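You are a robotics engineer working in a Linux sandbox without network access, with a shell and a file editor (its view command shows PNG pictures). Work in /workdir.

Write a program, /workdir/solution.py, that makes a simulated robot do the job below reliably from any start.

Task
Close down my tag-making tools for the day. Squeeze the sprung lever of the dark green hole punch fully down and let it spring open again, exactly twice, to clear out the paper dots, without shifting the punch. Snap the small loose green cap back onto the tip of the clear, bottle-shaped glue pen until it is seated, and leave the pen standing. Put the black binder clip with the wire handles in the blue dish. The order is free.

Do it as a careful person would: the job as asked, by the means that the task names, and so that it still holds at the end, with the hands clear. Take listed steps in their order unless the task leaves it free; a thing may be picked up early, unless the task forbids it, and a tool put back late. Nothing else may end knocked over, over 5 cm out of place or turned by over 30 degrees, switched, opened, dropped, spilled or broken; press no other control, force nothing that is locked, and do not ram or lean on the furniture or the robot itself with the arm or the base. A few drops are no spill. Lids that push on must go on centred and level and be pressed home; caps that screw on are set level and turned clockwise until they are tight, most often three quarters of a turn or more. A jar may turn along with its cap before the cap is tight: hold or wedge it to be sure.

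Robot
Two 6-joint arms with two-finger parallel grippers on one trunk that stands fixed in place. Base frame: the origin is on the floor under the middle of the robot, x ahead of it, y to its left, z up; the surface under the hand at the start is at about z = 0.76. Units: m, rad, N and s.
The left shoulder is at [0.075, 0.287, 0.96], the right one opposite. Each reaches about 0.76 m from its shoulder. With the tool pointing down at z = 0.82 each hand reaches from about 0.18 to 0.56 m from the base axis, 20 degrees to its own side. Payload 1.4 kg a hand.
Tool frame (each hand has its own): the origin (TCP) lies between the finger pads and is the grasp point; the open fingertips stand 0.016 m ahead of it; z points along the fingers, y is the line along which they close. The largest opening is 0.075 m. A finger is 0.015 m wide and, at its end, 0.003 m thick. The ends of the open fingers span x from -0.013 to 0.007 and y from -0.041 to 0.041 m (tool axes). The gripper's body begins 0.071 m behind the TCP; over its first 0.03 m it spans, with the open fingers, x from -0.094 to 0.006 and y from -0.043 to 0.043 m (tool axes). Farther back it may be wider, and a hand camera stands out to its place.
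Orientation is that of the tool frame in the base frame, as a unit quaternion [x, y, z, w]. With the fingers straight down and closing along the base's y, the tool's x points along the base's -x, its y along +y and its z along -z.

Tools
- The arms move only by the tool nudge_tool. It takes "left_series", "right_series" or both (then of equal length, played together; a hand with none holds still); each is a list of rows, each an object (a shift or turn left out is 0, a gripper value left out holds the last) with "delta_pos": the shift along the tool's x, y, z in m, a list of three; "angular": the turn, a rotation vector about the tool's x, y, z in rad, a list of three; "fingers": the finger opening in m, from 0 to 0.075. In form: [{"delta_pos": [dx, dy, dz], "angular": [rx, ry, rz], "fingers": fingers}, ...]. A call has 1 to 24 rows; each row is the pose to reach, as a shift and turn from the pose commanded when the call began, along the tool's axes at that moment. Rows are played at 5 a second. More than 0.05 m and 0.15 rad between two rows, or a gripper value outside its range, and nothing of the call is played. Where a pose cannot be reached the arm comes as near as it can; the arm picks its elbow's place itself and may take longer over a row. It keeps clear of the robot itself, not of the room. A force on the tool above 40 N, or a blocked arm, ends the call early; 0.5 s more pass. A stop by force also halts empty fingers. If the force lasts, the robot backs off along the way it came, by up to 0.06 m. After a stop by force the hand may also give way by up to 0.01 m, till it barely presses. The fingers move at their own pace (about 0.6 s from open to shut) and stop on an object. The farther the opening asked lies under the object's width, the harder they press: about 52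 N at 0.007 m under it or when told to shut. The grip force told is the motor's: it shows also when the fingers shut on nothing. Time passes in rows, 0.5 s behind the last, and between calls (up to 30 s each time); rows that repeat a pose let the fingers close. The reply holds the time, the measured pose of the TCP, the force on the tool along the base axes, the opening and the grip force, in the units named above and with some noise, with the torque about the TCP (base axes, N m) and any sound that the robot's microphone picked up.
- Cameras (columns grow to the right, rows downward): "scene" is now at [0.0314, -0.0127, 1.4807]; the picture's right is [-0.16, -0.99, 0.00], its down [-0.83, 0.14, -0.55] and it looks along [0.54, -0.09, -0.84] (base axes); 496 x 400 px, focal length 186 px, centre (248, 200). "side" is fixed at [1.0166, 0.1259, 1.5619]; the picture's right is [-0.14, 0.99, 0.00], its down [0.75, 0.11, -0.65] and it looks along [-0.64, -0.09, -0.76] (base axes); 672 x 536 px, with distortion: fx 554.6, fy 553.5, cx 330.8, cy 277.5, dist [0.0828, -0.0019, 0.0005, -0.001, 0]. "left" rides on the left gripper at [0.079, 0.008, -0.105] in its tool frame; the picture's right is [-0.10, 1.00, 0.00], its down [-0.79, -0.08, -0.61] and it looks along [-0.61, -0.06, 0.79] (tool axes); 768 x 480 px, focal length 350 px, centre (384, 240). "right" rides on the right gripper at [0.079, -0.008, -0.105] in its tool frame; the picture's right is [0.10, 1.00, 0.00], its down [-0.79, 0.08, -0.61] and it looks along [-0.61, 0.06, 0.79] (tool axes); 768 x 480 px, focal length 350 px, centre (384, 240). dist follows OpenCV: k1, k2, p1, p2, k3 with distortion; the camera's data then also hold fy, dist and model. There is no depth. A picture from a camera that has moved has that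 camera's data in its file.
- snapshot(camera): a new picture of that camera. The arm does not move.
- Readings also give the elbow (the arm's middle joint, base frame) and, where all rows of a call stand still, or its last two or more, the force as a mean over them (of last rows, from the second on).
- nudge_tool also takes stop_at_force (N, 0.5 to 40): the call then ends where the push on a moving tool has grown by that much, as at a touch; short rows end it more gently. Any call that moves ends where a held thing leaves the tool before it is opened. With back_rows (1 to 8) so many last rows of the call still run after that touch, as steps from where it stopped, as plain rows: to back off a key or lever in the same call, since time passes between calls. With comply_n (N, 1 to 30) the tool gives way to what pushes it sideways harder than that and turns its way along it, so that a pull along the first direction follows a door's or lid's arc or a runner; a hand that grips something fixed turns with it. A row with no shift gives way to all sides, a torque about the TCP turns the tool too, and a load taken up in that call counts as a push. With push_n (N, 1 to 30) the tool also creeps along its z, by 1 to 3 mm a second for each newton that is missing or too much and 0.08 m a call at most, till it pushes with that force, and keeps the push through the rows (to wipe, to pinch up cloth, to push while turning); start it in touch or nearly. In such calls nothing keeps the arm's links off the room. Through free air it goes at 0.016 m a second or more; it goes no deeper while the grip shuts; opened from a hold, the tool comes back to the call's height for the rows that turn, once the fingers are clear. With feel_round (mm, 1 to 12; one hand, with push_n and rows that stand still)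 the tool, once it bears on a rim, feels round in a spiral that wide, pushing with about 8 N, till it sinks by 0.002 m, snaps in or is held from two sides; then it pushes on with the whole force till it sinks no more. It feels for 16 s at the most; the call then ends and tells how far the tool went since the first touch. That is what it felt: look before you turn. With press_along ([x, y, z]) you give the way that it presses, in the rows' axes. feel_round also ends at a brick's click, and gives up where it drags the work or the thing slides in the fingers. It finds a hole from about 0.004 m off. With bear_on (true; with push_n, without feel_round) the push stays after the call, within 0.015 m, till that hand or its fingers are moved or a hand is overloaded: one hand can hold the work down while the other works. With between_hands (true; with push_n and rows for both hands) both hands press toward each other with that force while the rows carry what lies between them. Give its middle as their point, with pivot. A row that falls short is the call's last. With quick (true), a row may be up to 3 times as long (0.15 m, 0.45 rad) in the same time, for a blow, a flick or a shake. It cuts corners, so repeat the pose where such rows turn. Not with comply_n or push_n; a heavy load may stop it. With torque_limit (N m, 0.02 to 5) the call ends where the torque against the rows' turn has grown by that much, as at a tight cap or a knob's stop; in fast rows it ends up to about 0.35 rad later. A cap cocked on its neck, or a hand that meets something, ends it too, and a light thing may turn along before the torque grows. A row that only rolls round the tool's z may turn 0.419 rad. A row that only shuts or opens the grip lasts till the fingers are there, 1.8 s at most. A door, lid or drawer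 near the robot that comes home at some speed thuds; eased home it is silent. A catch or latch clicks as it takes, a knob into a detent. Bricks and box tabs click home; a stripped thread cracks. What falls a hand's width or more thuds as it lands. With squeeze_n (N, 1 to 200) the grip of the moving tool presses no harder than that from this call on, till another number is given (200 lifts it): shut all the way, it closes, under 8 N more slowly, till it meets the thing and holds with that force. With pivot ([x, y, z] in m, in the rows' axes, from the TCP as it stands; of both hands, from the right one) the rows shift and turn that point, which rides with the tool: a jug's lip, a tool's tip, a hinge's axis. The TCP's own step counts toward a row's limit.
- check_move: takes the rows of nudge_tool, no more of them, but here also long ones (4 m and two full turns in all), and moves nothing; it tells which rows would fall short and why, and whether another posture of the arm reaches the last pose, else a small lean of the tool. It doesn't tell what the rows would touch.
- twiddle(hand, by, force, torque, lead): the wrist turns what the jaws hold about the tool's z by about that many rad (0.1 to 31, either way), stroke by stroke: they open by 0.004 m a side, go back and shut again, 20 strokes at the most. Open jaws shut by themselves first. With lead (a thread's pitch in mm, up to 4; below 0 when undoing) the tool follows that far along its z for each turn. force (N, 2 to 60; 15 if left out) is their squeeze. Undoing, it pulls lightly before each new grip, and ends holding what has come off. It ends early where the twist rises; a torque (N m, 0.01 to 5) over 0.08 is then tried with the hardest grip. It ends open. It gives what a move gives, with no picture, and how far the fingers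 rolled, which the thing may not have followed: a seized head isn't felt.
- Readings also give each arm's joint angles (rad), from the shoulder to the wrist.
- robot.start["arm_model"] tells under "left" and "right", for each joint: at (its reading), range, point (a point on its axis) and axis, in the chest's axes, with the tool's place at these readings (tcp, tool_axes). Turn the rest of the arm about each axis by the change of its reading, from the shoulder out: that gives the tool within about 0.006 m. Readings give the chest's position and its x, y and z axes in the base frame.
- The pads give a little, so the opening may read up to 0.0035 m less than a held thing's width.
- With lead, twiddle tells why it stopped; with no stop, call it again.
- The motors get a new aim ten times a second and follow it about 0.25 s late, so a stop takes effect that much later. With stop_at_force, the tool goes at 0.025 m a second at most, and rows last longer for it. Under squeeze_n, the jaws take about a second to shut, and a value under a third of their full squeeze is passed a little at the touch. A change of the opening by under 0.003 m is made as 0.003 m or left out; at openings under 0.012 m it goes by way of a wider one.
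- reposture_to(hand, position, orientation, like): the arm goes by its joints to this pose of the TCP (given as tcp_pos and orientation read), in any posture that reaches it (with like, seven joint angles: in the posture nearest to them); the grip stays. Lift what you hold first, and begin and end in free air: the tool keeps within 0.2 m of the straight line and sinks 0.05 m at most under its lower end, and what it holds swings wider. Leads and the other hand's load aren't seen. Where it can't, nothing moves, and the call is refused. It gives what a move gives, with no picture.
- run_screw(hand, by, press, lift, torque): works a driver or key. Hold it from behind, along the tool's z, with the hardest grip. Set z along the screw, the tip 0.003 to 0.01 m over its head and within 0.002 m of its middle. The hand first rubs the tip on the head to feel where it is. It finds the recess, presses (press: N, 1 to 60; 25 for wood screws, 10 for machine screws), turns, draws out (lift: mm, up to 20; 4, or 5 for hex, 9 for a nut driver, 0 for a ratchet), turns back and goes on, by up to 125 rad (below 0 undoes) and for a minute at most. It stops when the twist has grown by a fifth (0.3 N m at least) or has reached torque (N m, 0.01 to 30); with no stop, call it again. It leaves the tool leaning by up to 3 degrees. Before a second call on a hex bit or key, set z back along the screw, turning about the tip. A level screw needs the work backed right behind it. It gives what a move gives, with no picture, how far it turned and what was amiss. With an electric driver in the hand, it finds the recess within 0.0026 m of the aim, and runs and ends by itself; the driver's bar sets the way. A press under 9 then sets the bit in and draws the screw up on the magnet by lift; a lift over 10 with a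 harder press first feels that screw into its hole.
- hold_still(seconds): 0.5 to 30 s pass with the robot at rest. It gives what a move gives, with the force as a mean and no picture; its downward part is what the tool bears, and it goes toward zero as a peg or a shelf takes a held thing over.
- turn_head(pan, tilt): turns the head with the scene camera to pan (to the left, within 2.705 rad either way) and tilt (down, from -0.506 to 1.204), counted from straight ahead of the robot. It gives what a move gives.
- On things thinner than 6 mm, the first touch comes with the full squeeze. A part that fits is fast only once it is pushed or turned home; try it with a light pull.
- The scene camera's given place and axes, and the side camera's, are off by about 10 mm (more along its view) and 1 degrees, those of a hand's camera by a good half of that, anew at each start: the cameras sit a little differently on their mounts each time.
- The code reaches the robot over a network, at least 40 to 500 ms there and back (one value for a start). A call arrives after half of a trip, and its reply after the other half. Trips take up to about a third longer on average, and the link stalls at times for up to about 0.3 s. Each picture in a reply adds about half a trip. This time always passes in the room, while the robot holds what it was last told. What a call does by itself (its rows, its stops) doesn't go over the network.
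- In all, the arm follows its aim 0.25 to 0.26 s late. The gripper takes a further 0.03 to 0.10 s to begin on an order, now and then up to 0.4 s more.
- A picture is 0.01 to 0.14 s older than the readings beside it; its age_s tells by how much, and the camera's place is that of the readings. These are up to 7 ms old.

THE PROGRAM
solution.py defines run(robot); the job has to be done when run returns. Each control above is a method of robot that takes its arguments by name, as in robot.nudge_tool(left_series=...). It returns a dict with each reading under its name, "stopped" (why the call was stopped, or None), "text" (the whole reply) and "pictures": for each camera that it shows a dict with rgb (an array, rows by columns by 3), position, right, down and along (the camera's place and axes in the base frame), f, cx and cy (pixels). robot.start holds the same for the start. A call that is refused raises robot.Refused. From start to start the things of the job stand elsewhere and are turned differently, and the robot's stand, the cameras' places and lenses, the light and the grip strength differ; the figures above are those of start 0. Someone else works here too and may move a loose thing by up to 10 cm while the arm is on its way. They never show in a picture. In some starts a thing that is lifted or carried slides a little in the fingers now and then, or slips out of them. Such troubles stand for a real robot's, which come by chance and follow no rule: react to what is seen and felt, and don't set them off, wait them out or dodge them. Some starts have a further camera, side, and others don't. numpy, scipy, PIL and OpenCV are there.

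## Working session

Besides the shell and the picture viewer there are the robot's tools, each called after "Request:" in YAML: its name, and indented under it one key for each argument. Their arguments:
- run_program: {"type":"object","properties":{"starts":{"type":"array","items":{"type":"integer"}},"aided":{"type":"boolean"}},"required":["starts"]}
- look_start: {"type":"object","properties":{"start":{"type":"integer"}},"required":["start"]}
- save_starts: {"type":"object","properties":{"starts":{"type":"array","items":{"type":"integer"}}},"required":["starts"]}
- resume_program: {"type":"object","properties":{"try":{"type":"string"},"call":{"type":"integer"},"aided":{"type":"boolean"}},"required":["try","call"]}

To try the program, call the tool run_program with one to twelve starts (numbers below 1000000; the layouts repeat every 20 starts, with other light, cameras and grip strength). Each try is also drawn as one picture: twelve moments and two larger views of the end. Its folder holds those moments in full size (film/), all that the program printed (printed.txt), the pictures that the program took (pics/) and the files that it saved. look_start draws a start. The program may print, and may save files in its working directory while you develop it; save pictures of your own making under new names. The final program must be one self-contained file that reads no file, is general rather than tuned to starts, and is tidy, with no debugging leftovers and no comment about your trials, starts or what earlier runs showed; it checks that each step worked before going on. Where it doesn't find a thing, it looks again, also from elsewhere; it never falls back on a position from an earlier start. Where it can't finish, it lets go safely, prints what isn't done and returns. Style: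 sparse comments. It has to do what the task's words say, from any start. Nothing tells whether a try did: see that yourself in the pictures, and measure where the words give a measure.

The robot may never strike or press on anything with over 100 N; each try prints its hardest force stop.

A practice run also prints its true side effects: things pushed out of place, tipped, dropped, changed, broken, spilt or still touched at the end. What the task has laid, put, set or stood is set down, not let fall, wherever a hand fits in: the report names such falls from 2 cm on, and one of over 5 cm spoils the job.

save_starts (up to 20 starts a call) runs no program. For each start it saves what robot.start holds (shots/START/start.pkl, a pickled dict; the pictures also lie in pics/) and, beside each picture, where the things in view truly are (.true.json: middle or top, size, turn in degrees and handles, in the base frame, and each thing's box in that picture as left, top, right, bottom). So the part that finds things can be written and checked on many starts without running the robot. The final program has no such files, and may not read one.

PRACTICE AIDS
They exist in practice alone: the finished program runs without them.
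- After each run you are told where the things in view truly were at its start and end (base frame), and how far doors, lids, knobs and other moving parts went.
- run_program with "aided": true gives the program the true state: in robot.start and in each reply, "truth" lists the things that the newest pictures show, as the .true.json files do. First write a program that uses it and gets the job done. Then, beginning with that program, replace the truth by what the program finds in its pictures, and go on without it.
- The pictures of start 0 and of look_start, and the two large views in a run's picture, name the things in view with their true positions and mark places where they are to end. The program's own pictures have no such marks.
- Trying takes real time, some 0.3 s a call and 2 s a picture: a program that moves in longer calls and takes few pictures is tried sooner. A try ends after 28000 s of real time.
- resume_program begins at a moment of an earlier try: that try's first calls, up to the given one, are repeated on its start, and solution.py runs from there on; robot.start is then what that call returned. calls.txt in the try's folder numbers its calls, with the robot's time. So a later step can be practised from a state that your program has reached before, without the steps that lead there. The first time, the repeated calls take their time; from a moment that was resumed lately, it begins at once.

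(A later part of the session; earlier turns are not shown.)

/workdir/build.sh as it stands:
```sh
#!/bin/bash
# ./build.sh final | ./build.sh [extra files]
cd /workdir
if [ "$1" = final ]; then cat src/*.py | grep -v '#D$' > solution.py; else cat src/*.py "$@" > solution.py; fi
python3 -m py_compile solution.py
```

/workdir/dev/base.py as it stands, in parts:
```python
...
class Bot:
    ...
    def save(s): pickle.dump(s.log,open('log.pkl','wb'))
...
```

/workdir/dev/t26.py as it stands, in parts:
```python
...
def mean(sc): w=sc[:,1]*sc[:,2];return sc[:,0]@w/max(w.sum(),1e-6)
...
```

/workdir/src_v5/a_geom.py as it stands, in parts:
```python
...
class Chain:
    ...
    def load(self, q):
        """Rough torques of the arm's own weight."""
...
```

View /workdir/v/a.png

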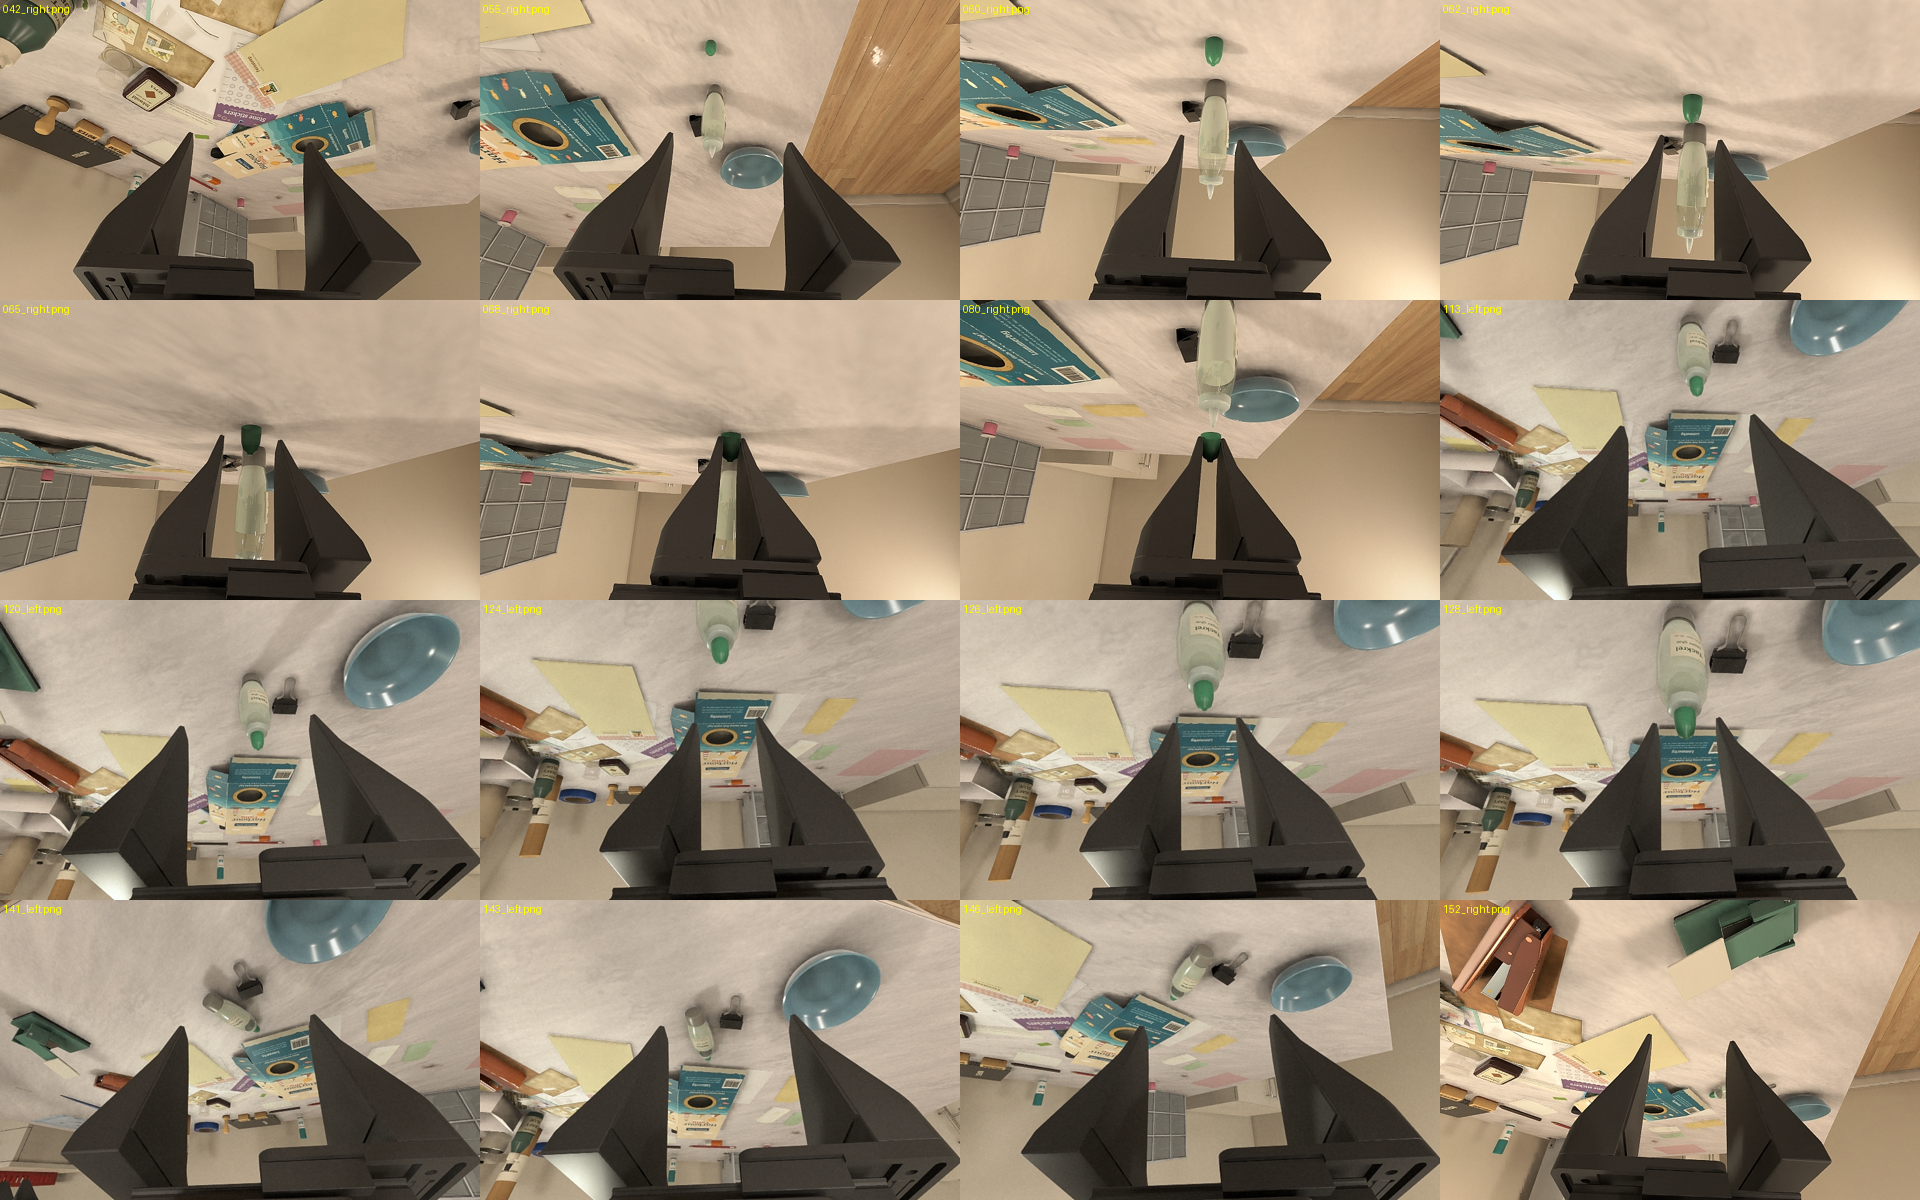

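```bash
cd /workdir && cp solution.py final_a.py && cp -r src src_v6 && cat dev/rec.py && cat dev/t52.py && ./build.sh dev/rec.py
```

```text
# ---- development wrapper
import pickle as _pk, time as _time, traceback as _tb
np.set_printoptions(precision=4, suppress=True, linewidth=200)
_LOG = []
def note(*a):
    with open('notes.txt', 'a') as f: print(f'[{len(_LOG)-1}]', *a, file=f)
def extra(r): return [x for x in r['text'].split('\n') if not x.startswith(('t:', 'left_', 'right_', 'chest', 'head', 'left joints', 'right joints', 'taken', 'stops so far'))]
class _Rec:
    def __init__(s, r): s.r = r; s.start = r.start; s.Refused = r.Refused; _LOG.append(('start', {}, r.start))
    def __getattr__(s, n):
        def f(**kw):
            r = getattr(s.r, n)(**kw); _LOG.append((n, kw, r))
            if extra(r) and 'every row' not in r['text']: note('REPLY', extra(r))
            if n == 'snapshot' and r.get('truth'):
                note('  TRUE', {t['name'][:6]: (t.get('middle') or t.get('centre'), t.get('size'), t.get('yaw')) for t in r['truth'] if t['name'] in ('glue pen', 'cap of the glue pen', 'binder clip')})
            return r
        return f
_run = run
def run(robot):
    try: _run(_Rec(robot))
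    except Exception: note(_tb.format_exc()); print('CRASH', _tb.format_exc()[-300:])
    finally: _pk.dump(_LOG, open('log.pkl', 'wb'))
import glob,re,sys
import numpy as np
def vec(t,k=0): return np.array([float(x) for x in re.findall(r'\[(.*?)\]',t)[k].replace(',',' ').split()])
A=[]
for d in sorted(glob.glob('runs/0*_start*')):
    if int(d[5:8])<13: continue
    try: L=[l.split('] ',1)[1].strip() for l in open(d+'/notes.txt') if l.startswith('[')]
    except: continue
    seq=[];pr=[]
    for i,l in enumerate(L):
        if l.startswith('find glue pen') and 'None' not in l: pen=vec(l,-1)
        if l.startswith('plan cap'): hand=l.split()[3]
        if l.startswith('lower'): seq.append(vec(l))
        if l.startswith('press') and 'eased' not in l: pr.append(vec(l))
    if not seq: continue
    f=pen[:2]-[0.075,0.287*(1 if hand=='left' else -1)];f/=np.hypot(*f)
    print(d[5:].ljust(13),' '.join('%.0f:%.1f'%(s[2],s[:2]@f) for s in seq),'|',' '.join('%.1f'%(s[:2]@f) for s in pr),'z',pr[1][2] if pr else None)
```

Request:
run_program:
  starts: [210]
  aided: true

```text
start 210: the program ran to its end; ended at 301 s after 219 calls; force stops 0; side effects: none; picture: runs/038_start210/film.png
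truly, at the start (base frame, m): punch lever middle [0.333, -0.191, 0.81], turned to -0.0 degrees (shut 0.0, open 22.0); glue pen middle [0.525, 0.03, 0.817], turned -136.0 degrees; binder clip middle [0.573, 0.057, 0.768], turned 51.0 degrees; blue sorting dish middle [0.595, 0.177, 0.776], turned -57.0 degrees; strip of white gauze middle [0.223, -0.477, 0.761], its own corners [[0.257, -0.412, 0.761], [0.16, -0.521, 0.76], [0.187, -0.544, 0.76], [0.283, -0.434, 0.762]], 96% lying open; rose-gold stapler middle [0.437, -0.382, 0.774], turned -32.0 degrees; staple magazine middle [0.444, -0.373, 0.774], turned to -0.0 degrees (shut 0.0, open 4.0); pale yellow card middle [0.456, -0.495, 0.76], turned -141.0 degrees; art brush middle [0.35, -0.612, 0.765], turned -45.0 degrees; stapler arm middle [0.461, -0.359, 0.774], turned to -0.0 degrees (shut 0.0, open 7.0); cap of the glue pen middle [0.481, -0.014, 0.769], turned -135.0 degrees; brown kraft card middle [0.475, -0.388, 0.76], turned -101.0 degrees; cut-out tea card middle [0.488, -0.555, 0.764], turned -149.0 degrees; narrow dust flap of the white box middle [0.553, -0.515, 0.81], turned to -0.0 degrees (shut 155.0, open 0.0); one-hole punch middle [0.322, -0.18, 0.78], turned -135.0 degrees; open white scrap box middle [0.513, -0.565, 0.782], turned -139.0 degrees
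truly, at the end (base frame, m): punch lever middle [0.333, -0.191, 0.81], turned to -0.0 degrees (shut 0.0, open 22.0); glue pen middle [0.508, 0.002, 0.817], turned -135.0 degrees; binder clip middle [0.588, 0.178, 0.772], turned 77.0 degrees; blue sorting dish middle [0.595, 0.177, 0.776], turned -57.0 degrees; strip of white gauze middle [0.223, -0.477, 0.761], its own corners [[0.257, -0.412, 0.761], [0.16, -0.521, 0.76], [0.187, -0.544, 0.76], [0.283, -0.434, 0.762]], 96% lying open; rose-gold stapler middle [0.437, -0.382, 0.774], turned -32.0 degrees; art brush middle [0.35, -0.612, 0.765], turned -45.0 degrees; staple magazine middle [0.444, -0.373, 0.774], turned to -0.0 degrees (shut 0.0, open 4.0); pale yellow card middle [0.456, -0.495, 0.76], turned -141.0 degrees; stapler arm middle [0.461, -0.359, 0.774], turned to -0.0 degrees (shut 0.0, open 7.0); brown kraft card middle [0.475, -0.388, 0.76], turned -101.0 degrees; cut-out tea card middle [0.488, -0.555, 0.764], turned -149.0 degrees; open white scrap box middle [0.513, -0.565, 0.782], turned -139.0 degrees; narrow dust flap of the white box middle [0.553, -0.515, 0.81], turned to -0.0 degrees (shut 155.0, open 0.0); piece of inked corrugated board middle [0.55, -0.486, 0.762], turned -135.0 degrees; strip of peeled liner middle [0.546, -0.496, 0.764], turned -152.0 degrees
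truly, parts that move: punch lever turns from 0 (shut) to 22 (open) degrees: -0 at the start, -0 to 22 on the way, -0 at the end; staple magazine turns from 0 (shut) to 4 (open) degrees: -0 at the start, -0 to -0 on the way, -0 at the end; stapler arm turns from 0 (shut) to 7 (open) degrees: -0 at the start, -0 to -0 on the way, -0 at the end; narrow dust flap of the white box turns from 155 (shut) to 0 (open) degrees: -0 at the start, -0 to -0 on the way, -0 at the end; barcode flap of the game carton turns from -5 (shut) to 150 (open) degrees: -0 at the start, -0 to -0 on the way, -0 at the end; blue side tab of the game carton turns from -5 (shut) to 150 (open) degrees: -0 at the start, -0 to -0 on the way, -0 at the end
```

```bash
cd /workdir && sed -n 104,120p runs/037_start210/calls.txt; grep -n -A22 "plan shift" runs/038_start210/notes.txt | cut -c1-220; cat > solution.py <<'E'
def run(robot):
    s = robot.start
    print(s['left_tcp_pos'], s['left_width'], s['left_grasp_force'], s['left_force'], s.get('stopped'), [l for l in s['text'].splitlines() if l.startswith('heard')])
    r = robot.snapshot(camera='left')
    print([(t['name'], t.get('middle'), t.get('size')) for t in r['truth'] if 'pen' in t['name']])
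E
```

```text
104 170.0 s nudge_tool
105 170.2 s snapshot
106 172.2 s nudge_tool
107 172.4 s snapshot
108 174.3 s nudge_tool
109 175.4 s nudge_tool
110 176.5 s nudge_tool
111 177.6 s nudge_tool
112 178.7 s nudge_tool
113 182.2 s nudge_tool
114 183.9 s nudge_tool
115 185.7 s nudge_tool
116 188.7 s nudge_tool
117 191.2 s nudge_tool
118 191.4 s snapshot
119 194.7 s nudge_tool
120 194.9 s snapshot
66:[99] plan shift left (np.float64(0.8839608442665998), array([-0.018 , -0.0312,  0.    ]))
67-[101]   TRUE {'glue p': ([0.525, 0.031, 0.817], [0.036, 0.029, 0.114], -135.0), 'binder': ([0.573, 0.057, 0.768], [0.032, 0.053, 0.017], 51.0), 'cap of': ([0.525, 0.031, 0.87], [0.014, 0.014, 0.019], -132.0)}
68-[101]   check glue pen 0.69 1.0 [-1.5  0.4  0. ] 0.68
69-[104]   TRUE {'glue p': ([0.525, 0.031, 0.817], [0.036, 0.029, 0.114], -135.0), 'binder': ([0.573, 0.057, 0.768], [0.032, 0.053, 0.017], 51.0), 'cap of': ([0.525, 0.031, 0.87], [0.014, 0.014, 0.019], -132.0)}
70-[104]   check cap 0.93 1.0 [-0.1  0.1  0. ] 0.93
71-[106]   TRUE {'glue p': ([0.525, 0.031, 0.817], [0.036, 0.029, 0.114], -135.0), 'binder': ([0.573, 0.057, 0.768], [0.032, 0.053, 0.017], 51.0), 'cap of': ([0.525, 0.031, 0.87], [0.014, 0.014, 0.019], -132.0)}
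72-[106]   check cap 0.94 1.0 [0.1 0.  0. ] 0.94
73-[108]   TRUE {'glue p': ([0.525, 0.031, 0.817], [0.036, 0.029, 0.114], -135.0), 'binder': ([0.573, 0.057, 0.768], [0.032, 0.053, 0.017], 51.0), 'cap of': ([0.525, 0.031, 0.87], [0.014, 0.014, 0.019], -132.0)}
74-[108]   check cap 0.93 1.0 [ 0.1 -0.2  0. ] 0.93
75-[120]   settle 12 [-0.8 -0.7 -1.2 -0.8 -0.9 -0.9]
76-[125]   settle 2 [-0.4  0.4 -1.4 -1.8 -2.  -4.3]
77-[126]   settle 1 [ 0.   0.1 -0.7 -5.8 -7.7 -4.4]
78-[130] plan clip 0.8764988959133309 [ 0.401  -0.3353 -0.8525]
79-[132]   TRUE {'glue p': ([0.508, 0.002, 0.817], [0.036, 0.029, 0.114], -135.0), 'binder': ([0.573, 0.057, 0.768], [0.032, 0.053, 0.017], 51.0), 'cap of': ([0.508, 0.002, 0.87], [0.014, 0.014, 0.019], -132.0)}
80-[132]   check glue pen 0.68 1.0 [-0.8  2.9  0. ] 0.62
81-[136]   TRUE {'glue p': ([0.508, 0.002, 0.817], [0.036, 0.029, 0.114], -135.0), 'binder': ([0.573, 0.057, 0.768], [0.032, 0.053, 0.017], 51.0), 'cap of': ([0.508, 0.002, 0.87], [0.014, 0.014, 0.019], -132.0)}
82-[136]   check binder clip 0.86 1.0 [  0.2  -0.  -27.4] 0.86
83-[138]   TRUE {'glue p': ([0.508, 0.002, 0.817], [0.036, 0.029, 0.114], -135.0), 'binder': ([0.573, 0.057, 0.768], [0.032, 0.053, 0.017], 51.0), 'cap of': ([0.508, 0.002, 0.87], [0.014, 0.014, 0.019], -132.0)}
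84-[138]   check binder clip 0.84 1.0 [  0.2  -0.2 -27.3] 0.84
85-[138]   settle 0 [-1.3 -1.1  0.3 -0.2  1.6 -1.7]
86-[140]   settle 1 [ 0.3 -0.8  0.4 -1.8 -1.9  0.3]
87-[142]   clip width 0.031
88-[144] plan drop 0.0 [ 0.506  -0.1309 -0.8525] [ 0.002  -0.0005  0.0225]
```

Request:
resume_program:
  try: "037_start210"
  call: 110
  aided: true

```text
start 210: the program ran to its end; ended at 177 s after 1 calls; force stops 0; side effects: none; picture: runs/039_start210/film.png
truly, at the start (base frame, m): punch lever middle [0.333, -0.191, 0.81], turned to -0.0 degrees (shut 0.0, open 22.0); glue pen middle [0.525, 0.03, 0.817], turned -136.0 degrees; binder clip middle [0.573, 0.057, 0.768], turned 51.0 degrees; blue sorting dish middle [0.595, 0.177, 0.776], turned -57.0 degrees; strip of white gauze middle [0.223, -0.477, 0.761], its own corners [[0.257, -0.412, 0.761], [0.16, -0.521, 0.76], [0.187, -0.544, 0.76], [0.283, -0.434, 0.762]], 96% lying open; rose-gold stapler middle [0.437, -0.382, 0.774], turned -32.0 degrees; staple magazine middle [0.444, -0.373, 0.774], turned to -0.0 degrees (shut 0.0, open 4.0); pale yellow card middle [0.456, -0.495, 0.76], turned -141.0 degrees; art brush middle [0.35, -0.612, 0.765], turned -45.0 degrees; stapler arm middle [0.461, -0.359, 0.774], turned to -0.0 degrees (shut 0.0, open 7.0); cap of the glue pen middle [0.481, -0.014, 0.769], turned -135.0 degrees; brown kraft card middle [0.475, -0.388, 0.76], turned -101.0 degrees; cut-out tea card middle [0.488, -0.555, 0.764], turned -149.0 degrees; narrow dust flap of the white box middle [0.553, -0.515, 0.81], turned to -0.0 degrees (shut 155.0, open 0.0); one-hole punch middle [0.322, -0.18, 0.78], turned -135.0 degrees; open white scrap box middle [0.513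, -0.565, 0.782], turned -139.0 degrees
truly, at the end (base frame, m): punch lever middle [0.333, -0.191, 0.81], turned to -0.0 degrees (shut 0.0, open 22.0); glue pen middle [0.527, 0.03, 0.817], turned -136.0 degrees; binder clip middle [0.573, 0.057, 0.768], turned 51.0 degrees; blue sorting dish middle [0.595, 0.177, 0.776], turned -57.0 degrees; cap of the glue pen middle [0.527, 0.03, 0.87], turned -132.0 degrees; barcode flap of the game carton middle [0.701, -0.061, 0.772], turned to -0.0 degrees (shut -5.0, open 150.0); strip of white gauze middle [0.223, -0.477, 0.761], its own corners [[0.257, -0.412, 0.761], [0.16, -0.521, 0.76], [0.187, -0.544, 0.76], [0.283, -0.434, 0.762]], 96% lying open; blue side tab of the game carton middle [0.662, -0.139, 0.772], turned to -0.0 degrees (shut -5.0, open 150.0); rose-gold stapler middle [0.437, -0.382, 0.774], turned -32.0 degrees; art brush middle [0.35, -0.612, 0.765], turned -45.0 degrees; long white offcut middle [0.785, -0.027, 0.76], turned -134.0 degrees; staple magazine middle [0.444, -0.373, 0.774], turned to -0.0 degrees (shut 0.0, open 4.0); pale yellow card middle [0.456, -0.495, 0.76], turned -141.0 degrees; cream hang card with a checked header middle [0.582, -0.235, 0.762], turned -130.0 degrees; stapler arm middle [0.461, -0.359, 0.774], turned to -0.0 degrees (shut 0.0, open 7.0); plain white card middle [0.608, -0.244, 0.76], turned -142.0 degrees
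truly, parts that move: punch lever turns from 0 (shut) to 22 (open) degrees: -0 at the start, -0 to -0 on the way, -0 at the end; staple magazine turns from 0 (shut) to 4 (open) degrees: -0 at the start, -0 to -0 on the way, -0 at the end; stapler arm turns from 0 (shut) to 7 (open) degrees: -0 at the start, -0 to -0 on the way, -0 at the end; narrow dust flap of the white box turns from 155 (shut) to 0 (open) degrees: -0 at the start, -0 to -0 on the way, -0 at the end; barcode flap of the game carton turns from -5 (shut) to 150 (open) degrees: -0 at the start, -0 to -0 on the way, -0 at the end; blue side tab of the game carton turns from -5 (shut) to 150 (open) degrees: -0 at the start, -0 to -0 on the way, -0 at the end
[0.5257, 0.0389, 0.8795] 0.035 0.0 [-5.0, 2.9, -0.1] None []
[('glue pen', None, [0.036, 0.029, 0.114]), ('cap of the glue pen', None, [0.014, 0.014, 0.019])]
```

Request:
resume_program:
  try: "037_start210"
  call: 112
  aided: true

```text
start 210: the program ran to its end; ended at 179 s after 1 calls; force stops 0; side effects: none; picture: runs/040_start210/film.png
truly, at the start (base frame, m): punch lever middle [0.333, -0.191, 0.81], turned to -0.0 degrees (shut 0.0, open 22.0); glue pen middle [0.525, 0.03, 0.817], turned -136.0 degrees; binder clip middle [0.573, 0.057, 0.768], turned 51.0 degrees; blue sorting dish middle [0.595, 0.177, 0.776], turned -57.0 degrees; strip of white gauze middle [0.223, -0.477, 0.761], its own corners [[0.257, -0.412, 0.761], [0.16, -0.521, 0.76], [0.187, -0.544, 0.76], [0.283, -0.434, 0.762]], 96% lying open; rose-gold stapler middle [0.437, -0.382, 0.774], turned -32.0 degrees; staple magazine middle [0.444, -0.373, 0.774], turned to -0.0 degrees (shut 0.0, open 4.0); pale yellow card middle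 [0.456, -0.495, 0.76], turned -141.0 degrees; art brush middle [0.35, -0.612, 0.765], turned -45.0 degrees; stapler arm middle [0.461, -0.359, 0.774], turned to -0.0 degrees (shut 0.0, open 7.0); cap of the glue pen middle [0.481, -0.014, 0.769], turned -135.0 degrees; brown kraft card middle [0.475, -0.388, 0.76], turned -101.0 degrees; cut-out tea card middle [0.488, -0.555, 0.764], turned -149.0 degrees; narrow dust flap of the white box middle [0.553, -0.515, 0.81], turned to -0.0 degrees (shut 155.0, open 0.0); one-hole punch middle [0.322, -0.18, 0.78], turned -135.0 degrees; open white scrap box middle [0.513, -0.565, 0.782], turned -139.0 degrees
truly, at the end (base frame, m): punch lever middle [0.333, -0.191, 0.81], turned to -0.0 degrees (shut 0.0, open 22.0); glue pen middle [0.527, 0.03, 0.817], turned -136.0 degrees; binder clip middle [0.573, 0.057, 0.768], turned 51.0 degrees; blue sorting dish middle [0.595, 0.177, 0.776], turned -57.0 degrees; cap of the glue pen middle [0.527, 0.03, 0.87], turned -132.0 degrees; barcode flap of the game carton middle [0.701, -0.061, 0.772], turned to -0.0 degrees (shut -5.0, open 150.0); strip of white gauze middle [0.223, -0.477, 0.761], its own corners [[0.257, -0.412, 0.761], [0.16, -0.521, 0.76], [0.187, -0.544, 0.76], [0.283, -0.434, 0.762]], 96% lying open; blue side tab of the game carton middle [0.662, -0.139, 0.772], turned to -0.0 degrees (shut -5.0, open 150.0); rose-gold stapler middle [0.437, -0.382, 0.774], turned -32.0 degrees; art brush middle [0.35, -0.612, 0.765], turned -45.0 degrees; long white offcut middle [0.785, -0.027, 0.76], turned -134.0 degrees; staple magazine middle [0.444, -0.373, 0.774], turned to -0.0 degrees (shut 0.0, open 4.0); pale yellow card middle [0.456, -0.495, 0.76], turned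 -141.0 degrees; cream hang card with a checked header middle [0.582, -0.235, 0.762], turned -130.0 degrees; stapler arm middle [0.461, -0.359, 0.774], turned to -0.0 degrees (shut 0.0, open 7.0); plain white card middle [0.608, -0.244, 0.76], turned -142.0 degrees
truly, parts that move: punch lever turns from 0 (shut) to 22 (open) degrees: -0 at the start, -0 to -0 on the way, -0 at the end; staple magazine turns from 0 (shut) to 4 (open) degrees: -0 at the start, -0 to -0 on the way, -0 at the end; stapler arm turns from 0 (shut) to 7 (open) degrees: -0 at the start, -0 to -0 on the way, -0 at the end; narrow dust flap of the white box turns from 155 (shut) to 0 (open) degrees: -0 at the start, -0 to -0 on the way, -0 at the end; barcode flap of the game carton turns from -5 (shut) to 150 (open) degrees: -0 at the start, -0 to -0 on the way, -0 at the end; blue side tab of the game carton turns from -5 (shut) to 150 (open) degrees: -0 at the start, -0 to -0 on the way, -0 at the end
[0.526, 0.0389, 0.8784] 0.035 0.0 [-2.8, 1.7, 0.7] None []
[('glue pen', None, [0.036, 0.029, 0.114]), ('cap of the glue pen', None, [0.014, 0.014, 0.019])]
```

Request:
resume_program:
  try: "037_start210"
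  call: 113
  aided: true

```text
start 210: the program ran to its end; ended at 183 s after 1 calls; force stops 0; side effects: glue pen tipped; glue pen was pushed out of place; picture: runs/041_start210/film.png
truly, at the start (base frame, m): punch lever middle [0.333, -0.191, 0.81], turned to -0.0 degrees (shut 0.0, open 22.0); glue pen middle [0.525, 0.03, 0.817], turned -136.0 degrees; binder clip middle [0.573, 0.057, 0.768], turned 51.0 degrees; blue sorting dish middle [0.595, 0.177, 0.776], turned -57.0 degrees; strip of white gauze middle [0.223, -0.477, 0.761], its own corners [[0.257, -0.412, 0.761], [0.16, -0.521, 0.76], [0.187, -0.544, 0.76], [0.283, -0.434, 0.762]], 96% lying open; rose-gold stapler middle [0.437, -0.382, 0.774], turned -32.0 degrees; staple magazine middle [0.444, -0.373, 0.774], turned to -0.0 degrees (shut 0.0, open 4.0); pale yellow card middle [0.456, -0.495, 0.76], turned -141.0 degrees; art brush middle [0.35, -0.612, 0.765], turned -45.0 degrees; stapler arm middle [0.461, -0.359, 0.774], turned to -0.0 degrees (shut 0.0, open 7.0); cap of the glue pen middle [0.481, -0.014, 0.769], turned -135.0 degrees; brown kraft card middle [0.475, -0.388, 0.76], turned -101.0 degrees; cut-out tea card middle [0.488, -0.555, 0.764], turned -149.0 degrees; narrow dust flap of the white box middle [0.553, -0.515, 0.81], turned to -0.0 degrees (shut 155.0, open 0.0); one-hole punch middle [0.322, -0.18, 0.78], turned -135.0 degrees; open white scrap box middle [0.513, -0.565, 0.782], turned -139.0 degrees
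truly, at the end (base frame, m): punch lever middle [0.333, -0.191, 0.81], turned to -0.0 degrees (shut 0.0, open 22.0); glue pen middle [0.587, -0.007, 0.774], turned -113.0 degrees; binder clip middle [0.573, 0.057, 0.768], turned 51.0 degrees; blue sorting dish middle [0.595, 0.177, 0.776], turned -57.0 degrees; cap of the glue pen middle [0.636, -0.027, 0.77], turned -114.0 degrees; barcode flap of the game carton middle [0.701, -0.061, 0.772], turned to -0.0 degrees (shut -5.0, open 150.0); strip of white gauze middle [0.223, -0.477, 0.761], its own corners [[0.257, -0.412, 0.761], [0.16, -0.521, 0.76], [0.187, -0.544, 0.76], [0.283, -0.434, 0.762]], 96% lying open; blue side tab of the game carton middle [0.662, -0.139, 0.772], turned to -0.0 degrees (shut -5.0, open 150.0); rose-gold stapler middle [0.437, -0.382, 0.774], turned -32.0 degrees; art brush middle [0.35, -0.612, 0.765], turned -45.0 degrees; long white offcut middle [0.785, -0.027, 0.76], turned -134.0 degrees; staple magazine middle [0.444, -0.373, 0.774], turned to -0.0 degrees (shut 0.0, open 4.0); cream hang card with a checked header middle [0.582, -0.235, 0.762], turned -130.0 degrees; pale yellow card middle [0.456, -0.495, 0.76], turned -141.0 degrees; plain white card middle [0.608, -0.244, 0.76], turned -142.0 degrees; stapler arm middle [0.461, -0.359, 0.774], turned to -0.0 degrees (shut 0.0, open 7.0)
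truly, parts that move: punch lever turns from 0 (shut) to 22 (open) degrees: -0 at the start, -0 to -0 on the way, -0 at the end; staple magazine turns from 0 (shut) to 4 (open) degrees: -0 at the start, -0 to -0 on the way, -0 at the end; stapler arm turns from 0 (shut) to 7 (open) degrees: -0 at the start, -0 to -0 on the way, -0 at the end; narrow dust flap of the white box turns from 155 (shut) to 0 (open) degrees: -0 at the start, -0 to -0 on the way, -0 at the end; barcode flap of the game carton turns from -5 (shut) to 150 (open) degrees: -0 at the start, -0 to -0 on the way, -0 at the end; blue side tab of the game carton turns from -5 (shut) to 150 (open) degrees: -0 at the start, -0 to -0 on the way, -0 at the end
[0.5269, 0.0387, 0.8737] 0.0 11.5 [1.1, -0.4, 0.7] None []
[('glue pen', None, [0.036, 0.029, 0.114]), ('cap of the glue pen', None, [0.014, 0.014, 0.019])]
```

```bash
cd /workdir && ls runs/039_start210/pics runs/040_start210/pics runs/041_start210/pics; python3 - <<'E'
from PIL import Image, ImageDraw
import glob
fs=['runs/037_start210/pics/128_left.png']+[sorted(glob.glob(f'runs/{r}_start210/pics/*left.png'))[-1] for r in ('039','040','041')]
S=Image.new('RGB',(1600,800))
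for i,f in enumerate(fs):
    t=Image.open(f).convert('RGB').crop((384-100,130,384+100,330)).resize((400,400),Image.LANCZOS)
    ImageDraw.Draw(t).text((3,3),f,fill=(255,255,0)); S.paste(t,(i*400,0))
    S.paste(Image.open(f).convert('RGB').crop((384-240,0,384+240,480)).resize((400,400),Image.LANCZOS),(i*400,400))
S.save('v/a.png')
E
```

```text
runs/039_start210/pics:
134_left.json
134_left.png

runs/040_start210/pics:
137_left.json
137_left.png

runs/041_start210/pics:
138_left.json
138_left.png
```

View /workdir/v/a.png

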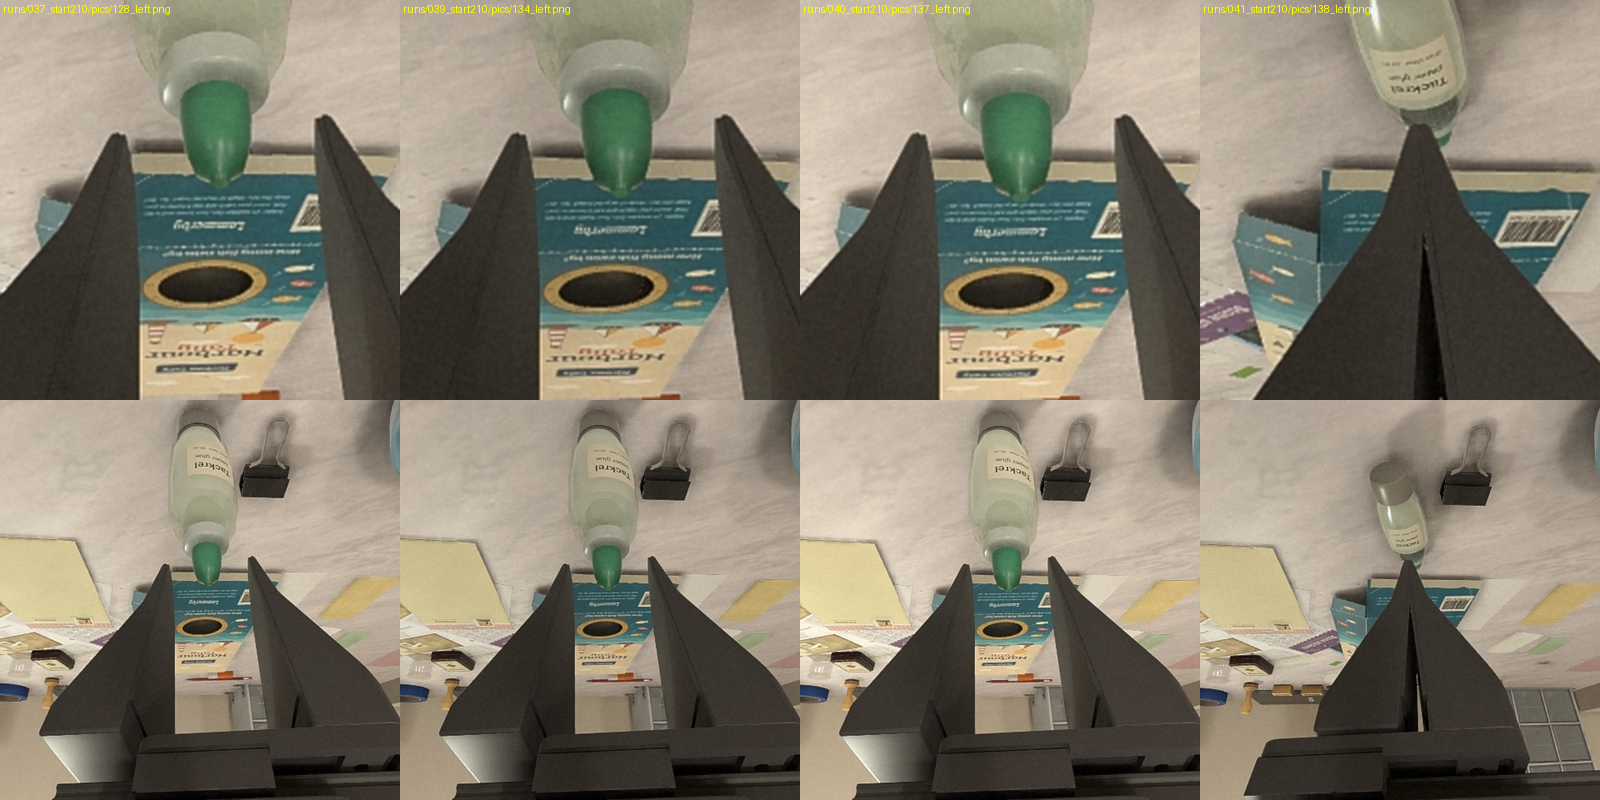

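```bash
cd /workdir && cat > solution.py <<'E'
def run(robot):
    def show(tag, s):
        print(tag, s['t'], s['left_tcp_pos'], s['left_joint angles'], s['left_width'], s['left_force'], [(t.get('centre') or t.get('middle') or t) for t in s.get('truth', []) if 'glue pen' in t['name']])
    show('start', robot.start)
    show('hold', robot.hold_still(seconds=2))
    for w in (0.03, 0.024, 0.02, 0.016):
        show(w, robot.nudge_tool(left_series=[{'fingers': w}] * 2, squeeze_n=12))
        robot.snapshot(camera='left')
    show(0, robot.nudge_tool(left_series=[{'fingers': 0.0}] * 2, squeeze_n=12))
    robot.snapshot(camera='left')
E
```

```text
(no output)
```

Request:
resume_program:
  try: "037_start210"
  call: 112
  aided: true

```text
start 210: the program ran to its end; ended at 190 s after 11 calls; force stops 0; side effects: glue pen is still touched; glue pen/cap is still touched; picture: runs/042_start210/film.png
truly, at the start (base frame, m): punch lever middle [0.333, -0.191, 0.81], turned to -0.0 degrees (shut 0.0, open 22.0); glue pen middle [0.525, 0.03, 0.817], turned -136.0 degrees; binder clip middle [0.573, 0.057, 0.768], turned 51.0 degrees; blue sorting dish middle [0.595, 0.177, 0.776], turned -57.0 degrees; strip of white gauze middle [0.223, -0.477, 0.761], its own corners [[0.257, -0.412, 0.761], [0.16, -0.521, 0.76], [0.187, -0.544, 0.76], [0.283, -0.434, 0.762]], 96% lying open; rose-gold stapler middle [0.437, -0.382, 0.774], turned -32.0 degrees; staple magazine middle [0.444, -0.373, 0.774], turned to -0.0 degrees (shut 0.0, open 4.0); pale yellow card middle [0.456, -0.495, 0.76], turned -141.0 degrees; art brush middle [0.35, -0.612, 0.765], turned -45.0 degrees; stapler arm middle [0.461, -0.359, 0.774], turned to -0.0 degrees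 (shut 0.0, open 7.0); cap of the glue pen middle [0.481, -0.014, 0.769], turned -135.0 degrees; brown kraft card middle [0.475, -0.388, 0.76], turned -101.0 degrees; cut-out tea card middle [0.488, -0.555, 0.764], turned -149.0 degrees; narrow dust flap of the white box middle [0.553, -0.515, 0.81], turned to -0.0 degrees (shut 155.0, open 0.0); one-hole punch middle [0.322, -0.18, 0.78], turned -135.0 degrees; open white scrap box middle [0.513, -0.565, 0.782], turned -139.0 degrees
truly, at the end (base frame, m): punch lever middle [0.333, -0.191, 0.81], turned to -0.0 degrees (shut 0.0, open 22.0); glue pen middle [0.528, 0.029, 0.817], turned -137.0 degrees; binder clip middle [0.573, 0.057, 0.768], turned 51.0 degrees; blue sorting dish middle [0.595, 0.177, 0.776], turned -57.0 degrees; cap of the glue pen middle [0.529, 0.029, 0.87], turned -134.0 degrees; barcode flap of the game carton middle [0.701, -0.061, 0.772], turned to -0.0 degrees (shut -5.0, open 150.0); strip of white gauze middle [0.223, -0.477, 0.761], its own corners [[0.257, -0.412, 0.761], [0.16, -0.521, 0.76], [0.187, -0.544, 0.76], [0.283, -0.434, 0.762]], 96% lying open; blue side tab of the game carton middle [0.662, -0.139, 0.772], turned to -0.0 degrees (shut -5.0, open 150.0); rose-gold stapler middle [0.437, -0.382, 0.774], turned -32.0 degrees; art brush middle [0.35, -0.612, 0.765], turned -45.0 degrees; long white offcut middle [0.785, -0.027, 0.76], turned -134.0 degrees; cream hang card with a checked header middle [0.582, -0.235, 0.762], turned -130.0 degrees; staple magazine middle [0.444, -0.373, 0.774], turned to -0.0 degrees (shut 0.0, open 4.0); pale yellow card middle [0.456, -0.495, 0.76], turned -141.0 degrees; plain white card middle [0.608, -0.244, 0.76], turned -142.0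 degrees; stapler arm middle [0.461, -0.359, 0.774], turned to -0.0 degrees (shut 0.0, open 7.0)
truly, parts that move: punch lever turns from 0 (shut) to 22 (open) degrees: -0 at the start, -0 to -0 on the way, -0 at the end; staple magazine turns from 0 (shut) to 4 (open) degrees: -0 at the start, -0 to -0 on the way, -0 at the end; stapler arm turns from 0 (shut) to 7 (open) degrees: -0 at the start, -0 to -0 on the way, -0 at the end; narrow dust flap of the white box turns from 155 (shut) to 0 (open) degrees: -0 at the start, -0 to -0 on the way, -0 at the end; barcode flap of the game carton turns from -5 (shut) to 150 (open) degrees: -0 at the start, -0 to -0 on the way, -0 at the end; blue side tab of the game carton turns from -5 (shut) to 150 (open) degrees: -0 at the start, -0 to -0 on the way, -0 at the end
start 178.7 [0.526, 0.0389, 0.8784] [0.497, 0.955, 0.0, 0.834, 0.979, 1.52, -0.04] 0.035 [-2.8, 1.7, 0.7] [[0.527, 0.03, 0.817], [0.527, 0.03, 0.87]]
hold 181.4 [0.526, 0.0389, 0.8782] [0.497, 0.955, 0.0, 0.834, 0.979, 1.52, -0.04] 0.035 [-2.6, 0.9, 0.6] [[0.527, 0.03, 0.817], [0.527, 0.03, 0.87]]
0.03 182.5 [0.526, 0.0391, 0.8773] [0.497, 0.958, 0.0, 0.833, 0.981, 1.52, -0.04] 0.031 [-5.2, 1.9, 0.2] [[0.527, 0.03, 0.817], [0.527, 0.03, 0.87]]
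0.024 184.1 [0.5264, 0.0387, 0.8727] [0.497, 0.958, 0.0, 0.848, 0.963, 1.52, -0.04] 0.0251 [0.7, -0.5, 0.1] [[0.527, 0.03, 0.817], [0.527, 0.03, 0.87]]
0.02 185.7 [0.5264, 0.0389, 0.874] [0.497, 0.963, 0.0, 0.834, 0.976, 1.52, -0.04] 0.0211 [2.1, -1.3, -0.1] [[0.527, 0.03, 0.817], [0.527, 0.03, 0.87]]
0.016 187.4 [0.5266, 0.0387, 0.8743] [0.499, 0.965, 0.0, 0.831, 0.977, 1.522, -0.04] 0.0172 [-1.2, 1.4, 0.4] [[0.527, 0.031, 0.817], [0.528, 0.031, 0.87]]
0 189.2 [0.5282, 0.0372, 0.8748] [0.497, 0.962, 0.0, 0.836, 0.965, 1.517, -0.04] 0.0122 [5.7, -3.6, 2.6] [[0.528, 0.029, 0.817], [0.529, 0.029, 0.87]]
```

```bash
cd /workdir && cat > dev/t60.py <<'E'
import glob, pickle, numpy as np, sys
np.set_printoptions(precision=1, suppress=True, linewidth=200)
out=[]
for d in sorted(glob.glob('runs/0*_start*')):
    if int(d[5:8])<int(sys.argv[1]): continue
    try: L=pickle.load(open(d+'/log.pkl','rb'))
    except Exception as e: continue
    last=L[0][2]
    for i,(n,kw,r) in enumerate(L):
        if n=='nudge_tool':
            hand='left' if 'left_series' in kw else 'right'
            rows=kw[hand+'_series']
            still=all(np.abs(x['delta_pos']).max()<1e-6 and np.abs(x['angular']).max()<1e-6 for x in rows)
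            if still and 'fingers' in rows[0]:
                dp=(np.array(r[hand+'_tcp_pos'])-last[hand+'_tcp_pos'])*1000
                dq=(np.array(r[hand+'_joint angles'])-last[hand+'_joint angles'])*1000
                out.append((d[5:],i,hand,kw.get('squeeze_n'),last[hand+'_width'],r[hand+'_width'],dp,dq,r[hand+'_tcp_pos'][2],last[hand+'_joint angles'][3]))
        if 'left_tcp_pos' in r: last=r
pickle.dump(out,open('v/t60.pkl','wb'))
g=[o for o in out if o[3]==12 and o[4]>0.03 and o[4]<0.04]
print(len(out),len(g))
for o in g: print(o[0],o[1],o[2],o[4],o[5],o[6],o[7],o[8],o[9])
E
python3 dev/t60.py 25
```

```text
376 13
034_start12 51 right 0.035 0.0118 [-0.6  0.1 -1.5] [ 1.  4.  0.  2. -3. -2.  0.] 0.7788 1.759
034_start15 57 left 0.0351 0.0108 [-0.8 -0.3  0.6] [ 2. -6.  0.  7. -1.  2.  0.] 0.7791 1.124
034_start17 55 left 0.0349 0.0115 [ 1.3  0.3 -0.6] [-2.  2.  0.  0. -4.  2. -4.] 0.7824 1.733
034_start19 54 right 0.035 0.0118 [-0.2  0.2  0.2] [2. 0. 0. 0. 0. 0. 0.] 0.786 1.457
034_start7 53 left 0.035 0.0108 [ 0.4  0.3 -0.7] [ 0.  2.  0.  0. -3.  0.  2.] 0.7843 1.93
035_start12 75 right 0.0349 0.011 [ 0.3 -0.3  0.3] [-2.  0.  0.  0.  0.  0. -2.] 0.7797 1.772
035_start16 77 left 0.035 0.0116 [-0.3  0.5 -0.9] [ 0.  3.  0. -1.  4.  0. -2.] 0.7823 1.108
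035_start16 112 left 0.036 0.0119 [ 0.3  1.5 -0.3] [ 0. -1.  0.  3. -1.  4.  0.] 0.7845 1.126
035_start16 145 left 0.0356 0.0116 [ 0.7 -0.2 -0.2] [ 0.  0.  0.  2. -7.  4.  2.] 0.789 1.981
035_start16 182 left 0.036 0.0119 [ 0.5 -0.3  0.3] [ 2. -2.  0.  2. -5.  4. -6.] 0.7864 2.227
035_start3 76 left 0.0351 0.0109 [ 0.2  0.5 -0.5] [-2.  2.  0.  0. -2.  0.  0.] 0.7907 1.963
038_start210 55 right 0.035 0.0116 [1.1 1.3 0.5] [ 1.  0.  0.  0. -9.  0.  2.] 0.7972 1.937
038_start210 121 left 0.035 0.0109 [0.6 0.  0.6] [ 0. -5.  0.  9. -8.  0.  0.] 0.8791 0.848
```

```bash
cd /workdir && python3 dev/t60.py 10 >/dev/null; python3 - <<'E'
import pickle, numpy as np
np.set_printoptions(precision=1, suppress=True, linewidth=200)
out=pickle.load(open('v/t60.pkl','rb'))
g=[o for o in out if 0.03<o[4]<0.04 and o[5]<0.02]
dz=np.array([o[6] for o in g]); print(len(g), dz.mean(0), dz.std(0))
for o in sorted(g,key=lambda o:-np.abs(o[6]).max())[:14]: print(o[0],o[1],o[2],o[3],o[4],o[5],o[6],o[7],o[8],o[9])
print('free opening / closing')
g=[o for o in out if (o[4]<0.002 and o[5]>0.03) or (o[4]>0.03 and o[5]<0.002)]
dz=np.array([o[6] for o in g]); print(len(g), dz.mean(0), dz.std(0))
for o in sorted(g,key=lambda o:-np.abs(o[6]).max())[:10]: print(o[0],o[1],o[2],o[3],o[4],o[5],o[6],o[7],o[8],o[9])
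E
sed -n '/^\[108\]/,/^\[126\]/p' runs/038_start210/notes.txt | cut -c1-200
```

```text
100 [ 0.1  0.  -0.2] [0.9 0.6 1. ]
024_start5 116 left 15 0.0348 0.0118 [ 6.4 -2.6  0.1] [  0.   3.   0.   0. -32.   4.   0.] 0.7746 1.719
019_start8 55 left None 0.035 0.0104 [ 1.9 -1.3  4.6] [-1. -7.  0. -4.  0. -2.  0.] 0.7927 1.686
024_start2 113 left 15 0.0352 0.0117 [-0.8  0.4 -3.2] [ 0.  7.  0. -1.  0.  0.  0.] 0.7789 1.223
028_start135 50 left 15 0.035 0.0114 [-1.8  0.2 -3.2] [ 0.  7.  0.  0.  3. -3.  0.] 0.7763 1.136
028_start139 50 right 15 0.035 0.0116 [-1.7  0.2 -3.1] [ 2.  9.  0. -3.  6.  0.  0.] 0.7847 1.459
024_start5 75 left 15 0.035 0.0115 [-1.1  0.6 -2.5] [ 0.  4.  0.  5. -5.  0.  2.] 0.7773 0.918
027_start2 49 left 15 0.035 0.0115 [-1.1  0.6 -2.1] [ 2.  5.  0. -1.  6.  4.  4.] 0.7773 1.389
017_start15 52 left None 0.0351 0.01 [ 0.4 -0.7  1.7] [ 0.  0.  0. -7.  7.  0.  0.] 0.7811 1.126
018_start50 55 right None 0.0349 0.0106 [1.7 1.4 1.4] [  0.   1.   0.   0. -11.   2.   0.] 0.7994 1.936
025_start110 55 right 15 0.0351 0.0109 [-0.6 -0.6 -1.6] [ -1.   2.   0.   7. -13.  -5.   0.] 0.7968 1.934
028_start137 52 left 15 0.0352 0.0111 [ 0.3  0.1 -1.6] [ 0.  2.  0.  2. -6.  0.  3.] 0.7832 1.726
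024_start8 78 right 15 0.035 0.0118 [ 0.6  1.6 -0.1] [ 2.  2.  0.  0. -7.  0.  0.] 0.7723 1.62
025_start103 56 left 15 0.035 0.0106 [ 1.6 -1.2  1.5] [-2.  0.  0. -2. -9. -4.  0.] 0.7942 2.107
035_start16 112 left 12 0.036 0.0119 [ 0.3  1.5 -0.3] [ 0. -1.  0.  3. -1.  4.  0.] 0.7845 1.126
free opening / closing
240 [ 0.  -0.1  0.2] [0.6 0.4 1.1]
015_start13 157 right None 0.0 0.0505 [-4.2 -0.6 -1.9] [2. 0. 0. 7. 6. 0. 0.] 0.8336 2.569
020_start35 43 right None 0.0499 0.0 [-1.6 -0.8 -3.5] [  0.  -3.   0.  21. -11.   0.   0.] 0.8544 0.764
015_start13 132 right None 0.0 0.0498 [-3.2 -0.8 -1.7] [ 0. -2.  0.  9.  3.  0.  0.] 0.8327 2.564
019_start15 223 right None 0.0497 0.0 [-0.7  0.2 -3.1] [  0.  -1.   0.  12. -10.   0.   0.] 0.8467 0.852
028_start135 177 right None 0.0 0.0496 [0.4 0.1 3. ] [  0.   2.   0. -12.  12.   0.   0.] 0.8611 0.789
017_start10 114 left None 0.0 0.0437 [-2.   1.  -2.7] [0. 2. 0. 9. 2. 1. 0.] 0.8664 0.853
038_start210 189 right None 0.0 0.0498 [0.9 0.2 2.7] [ 0. -9.  0. -2.  2.  0.  0.] 0.8676 2.234
025_start109 162 right None 0.0 0.0501 [2.  0.7 2.4] [ 0. -4.  0. -7.  3.  2.  0.] 0.86 2.185
019_start15 194 right None 0.05 0.0 [-0.8 -0.3 -2.3] [ 0.  0.  0.  7. -5.  0.  0.] 0.8477 0.867
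015_start19 189 right None 0.0 0.0505 [0.4 0.3 2.2] [ 0. -3.  0. -3.  7.  0.  2.] 0.8601 2.239
[108]   TRUE {'glue p': ([0.525, 0.031, 0.817], [0.036, 0.029, 0.114], -135.0), 'binder': ([0.573, 0.057, 0.768], [0.032, 0.053, 0.017], 51.0), 'cap of': ([0.525, 0.031, 0.87], [0.014, 0.014, 0.019], 
[108]   check cap 0.93 1.0 [ 0.1 -0.2  0. ] 0.93
[120]   settle 12 [-0.8 -0.7 -1.2 -0.8 -0.9 -0.9]
[125]   settle 2 [-0.4  0.4 -1.4 -1.8 -2.  -4.3]
[126]   settle 1 [ 0.   0.1 -0.7 -5.8 -7.7 -4.4]
```

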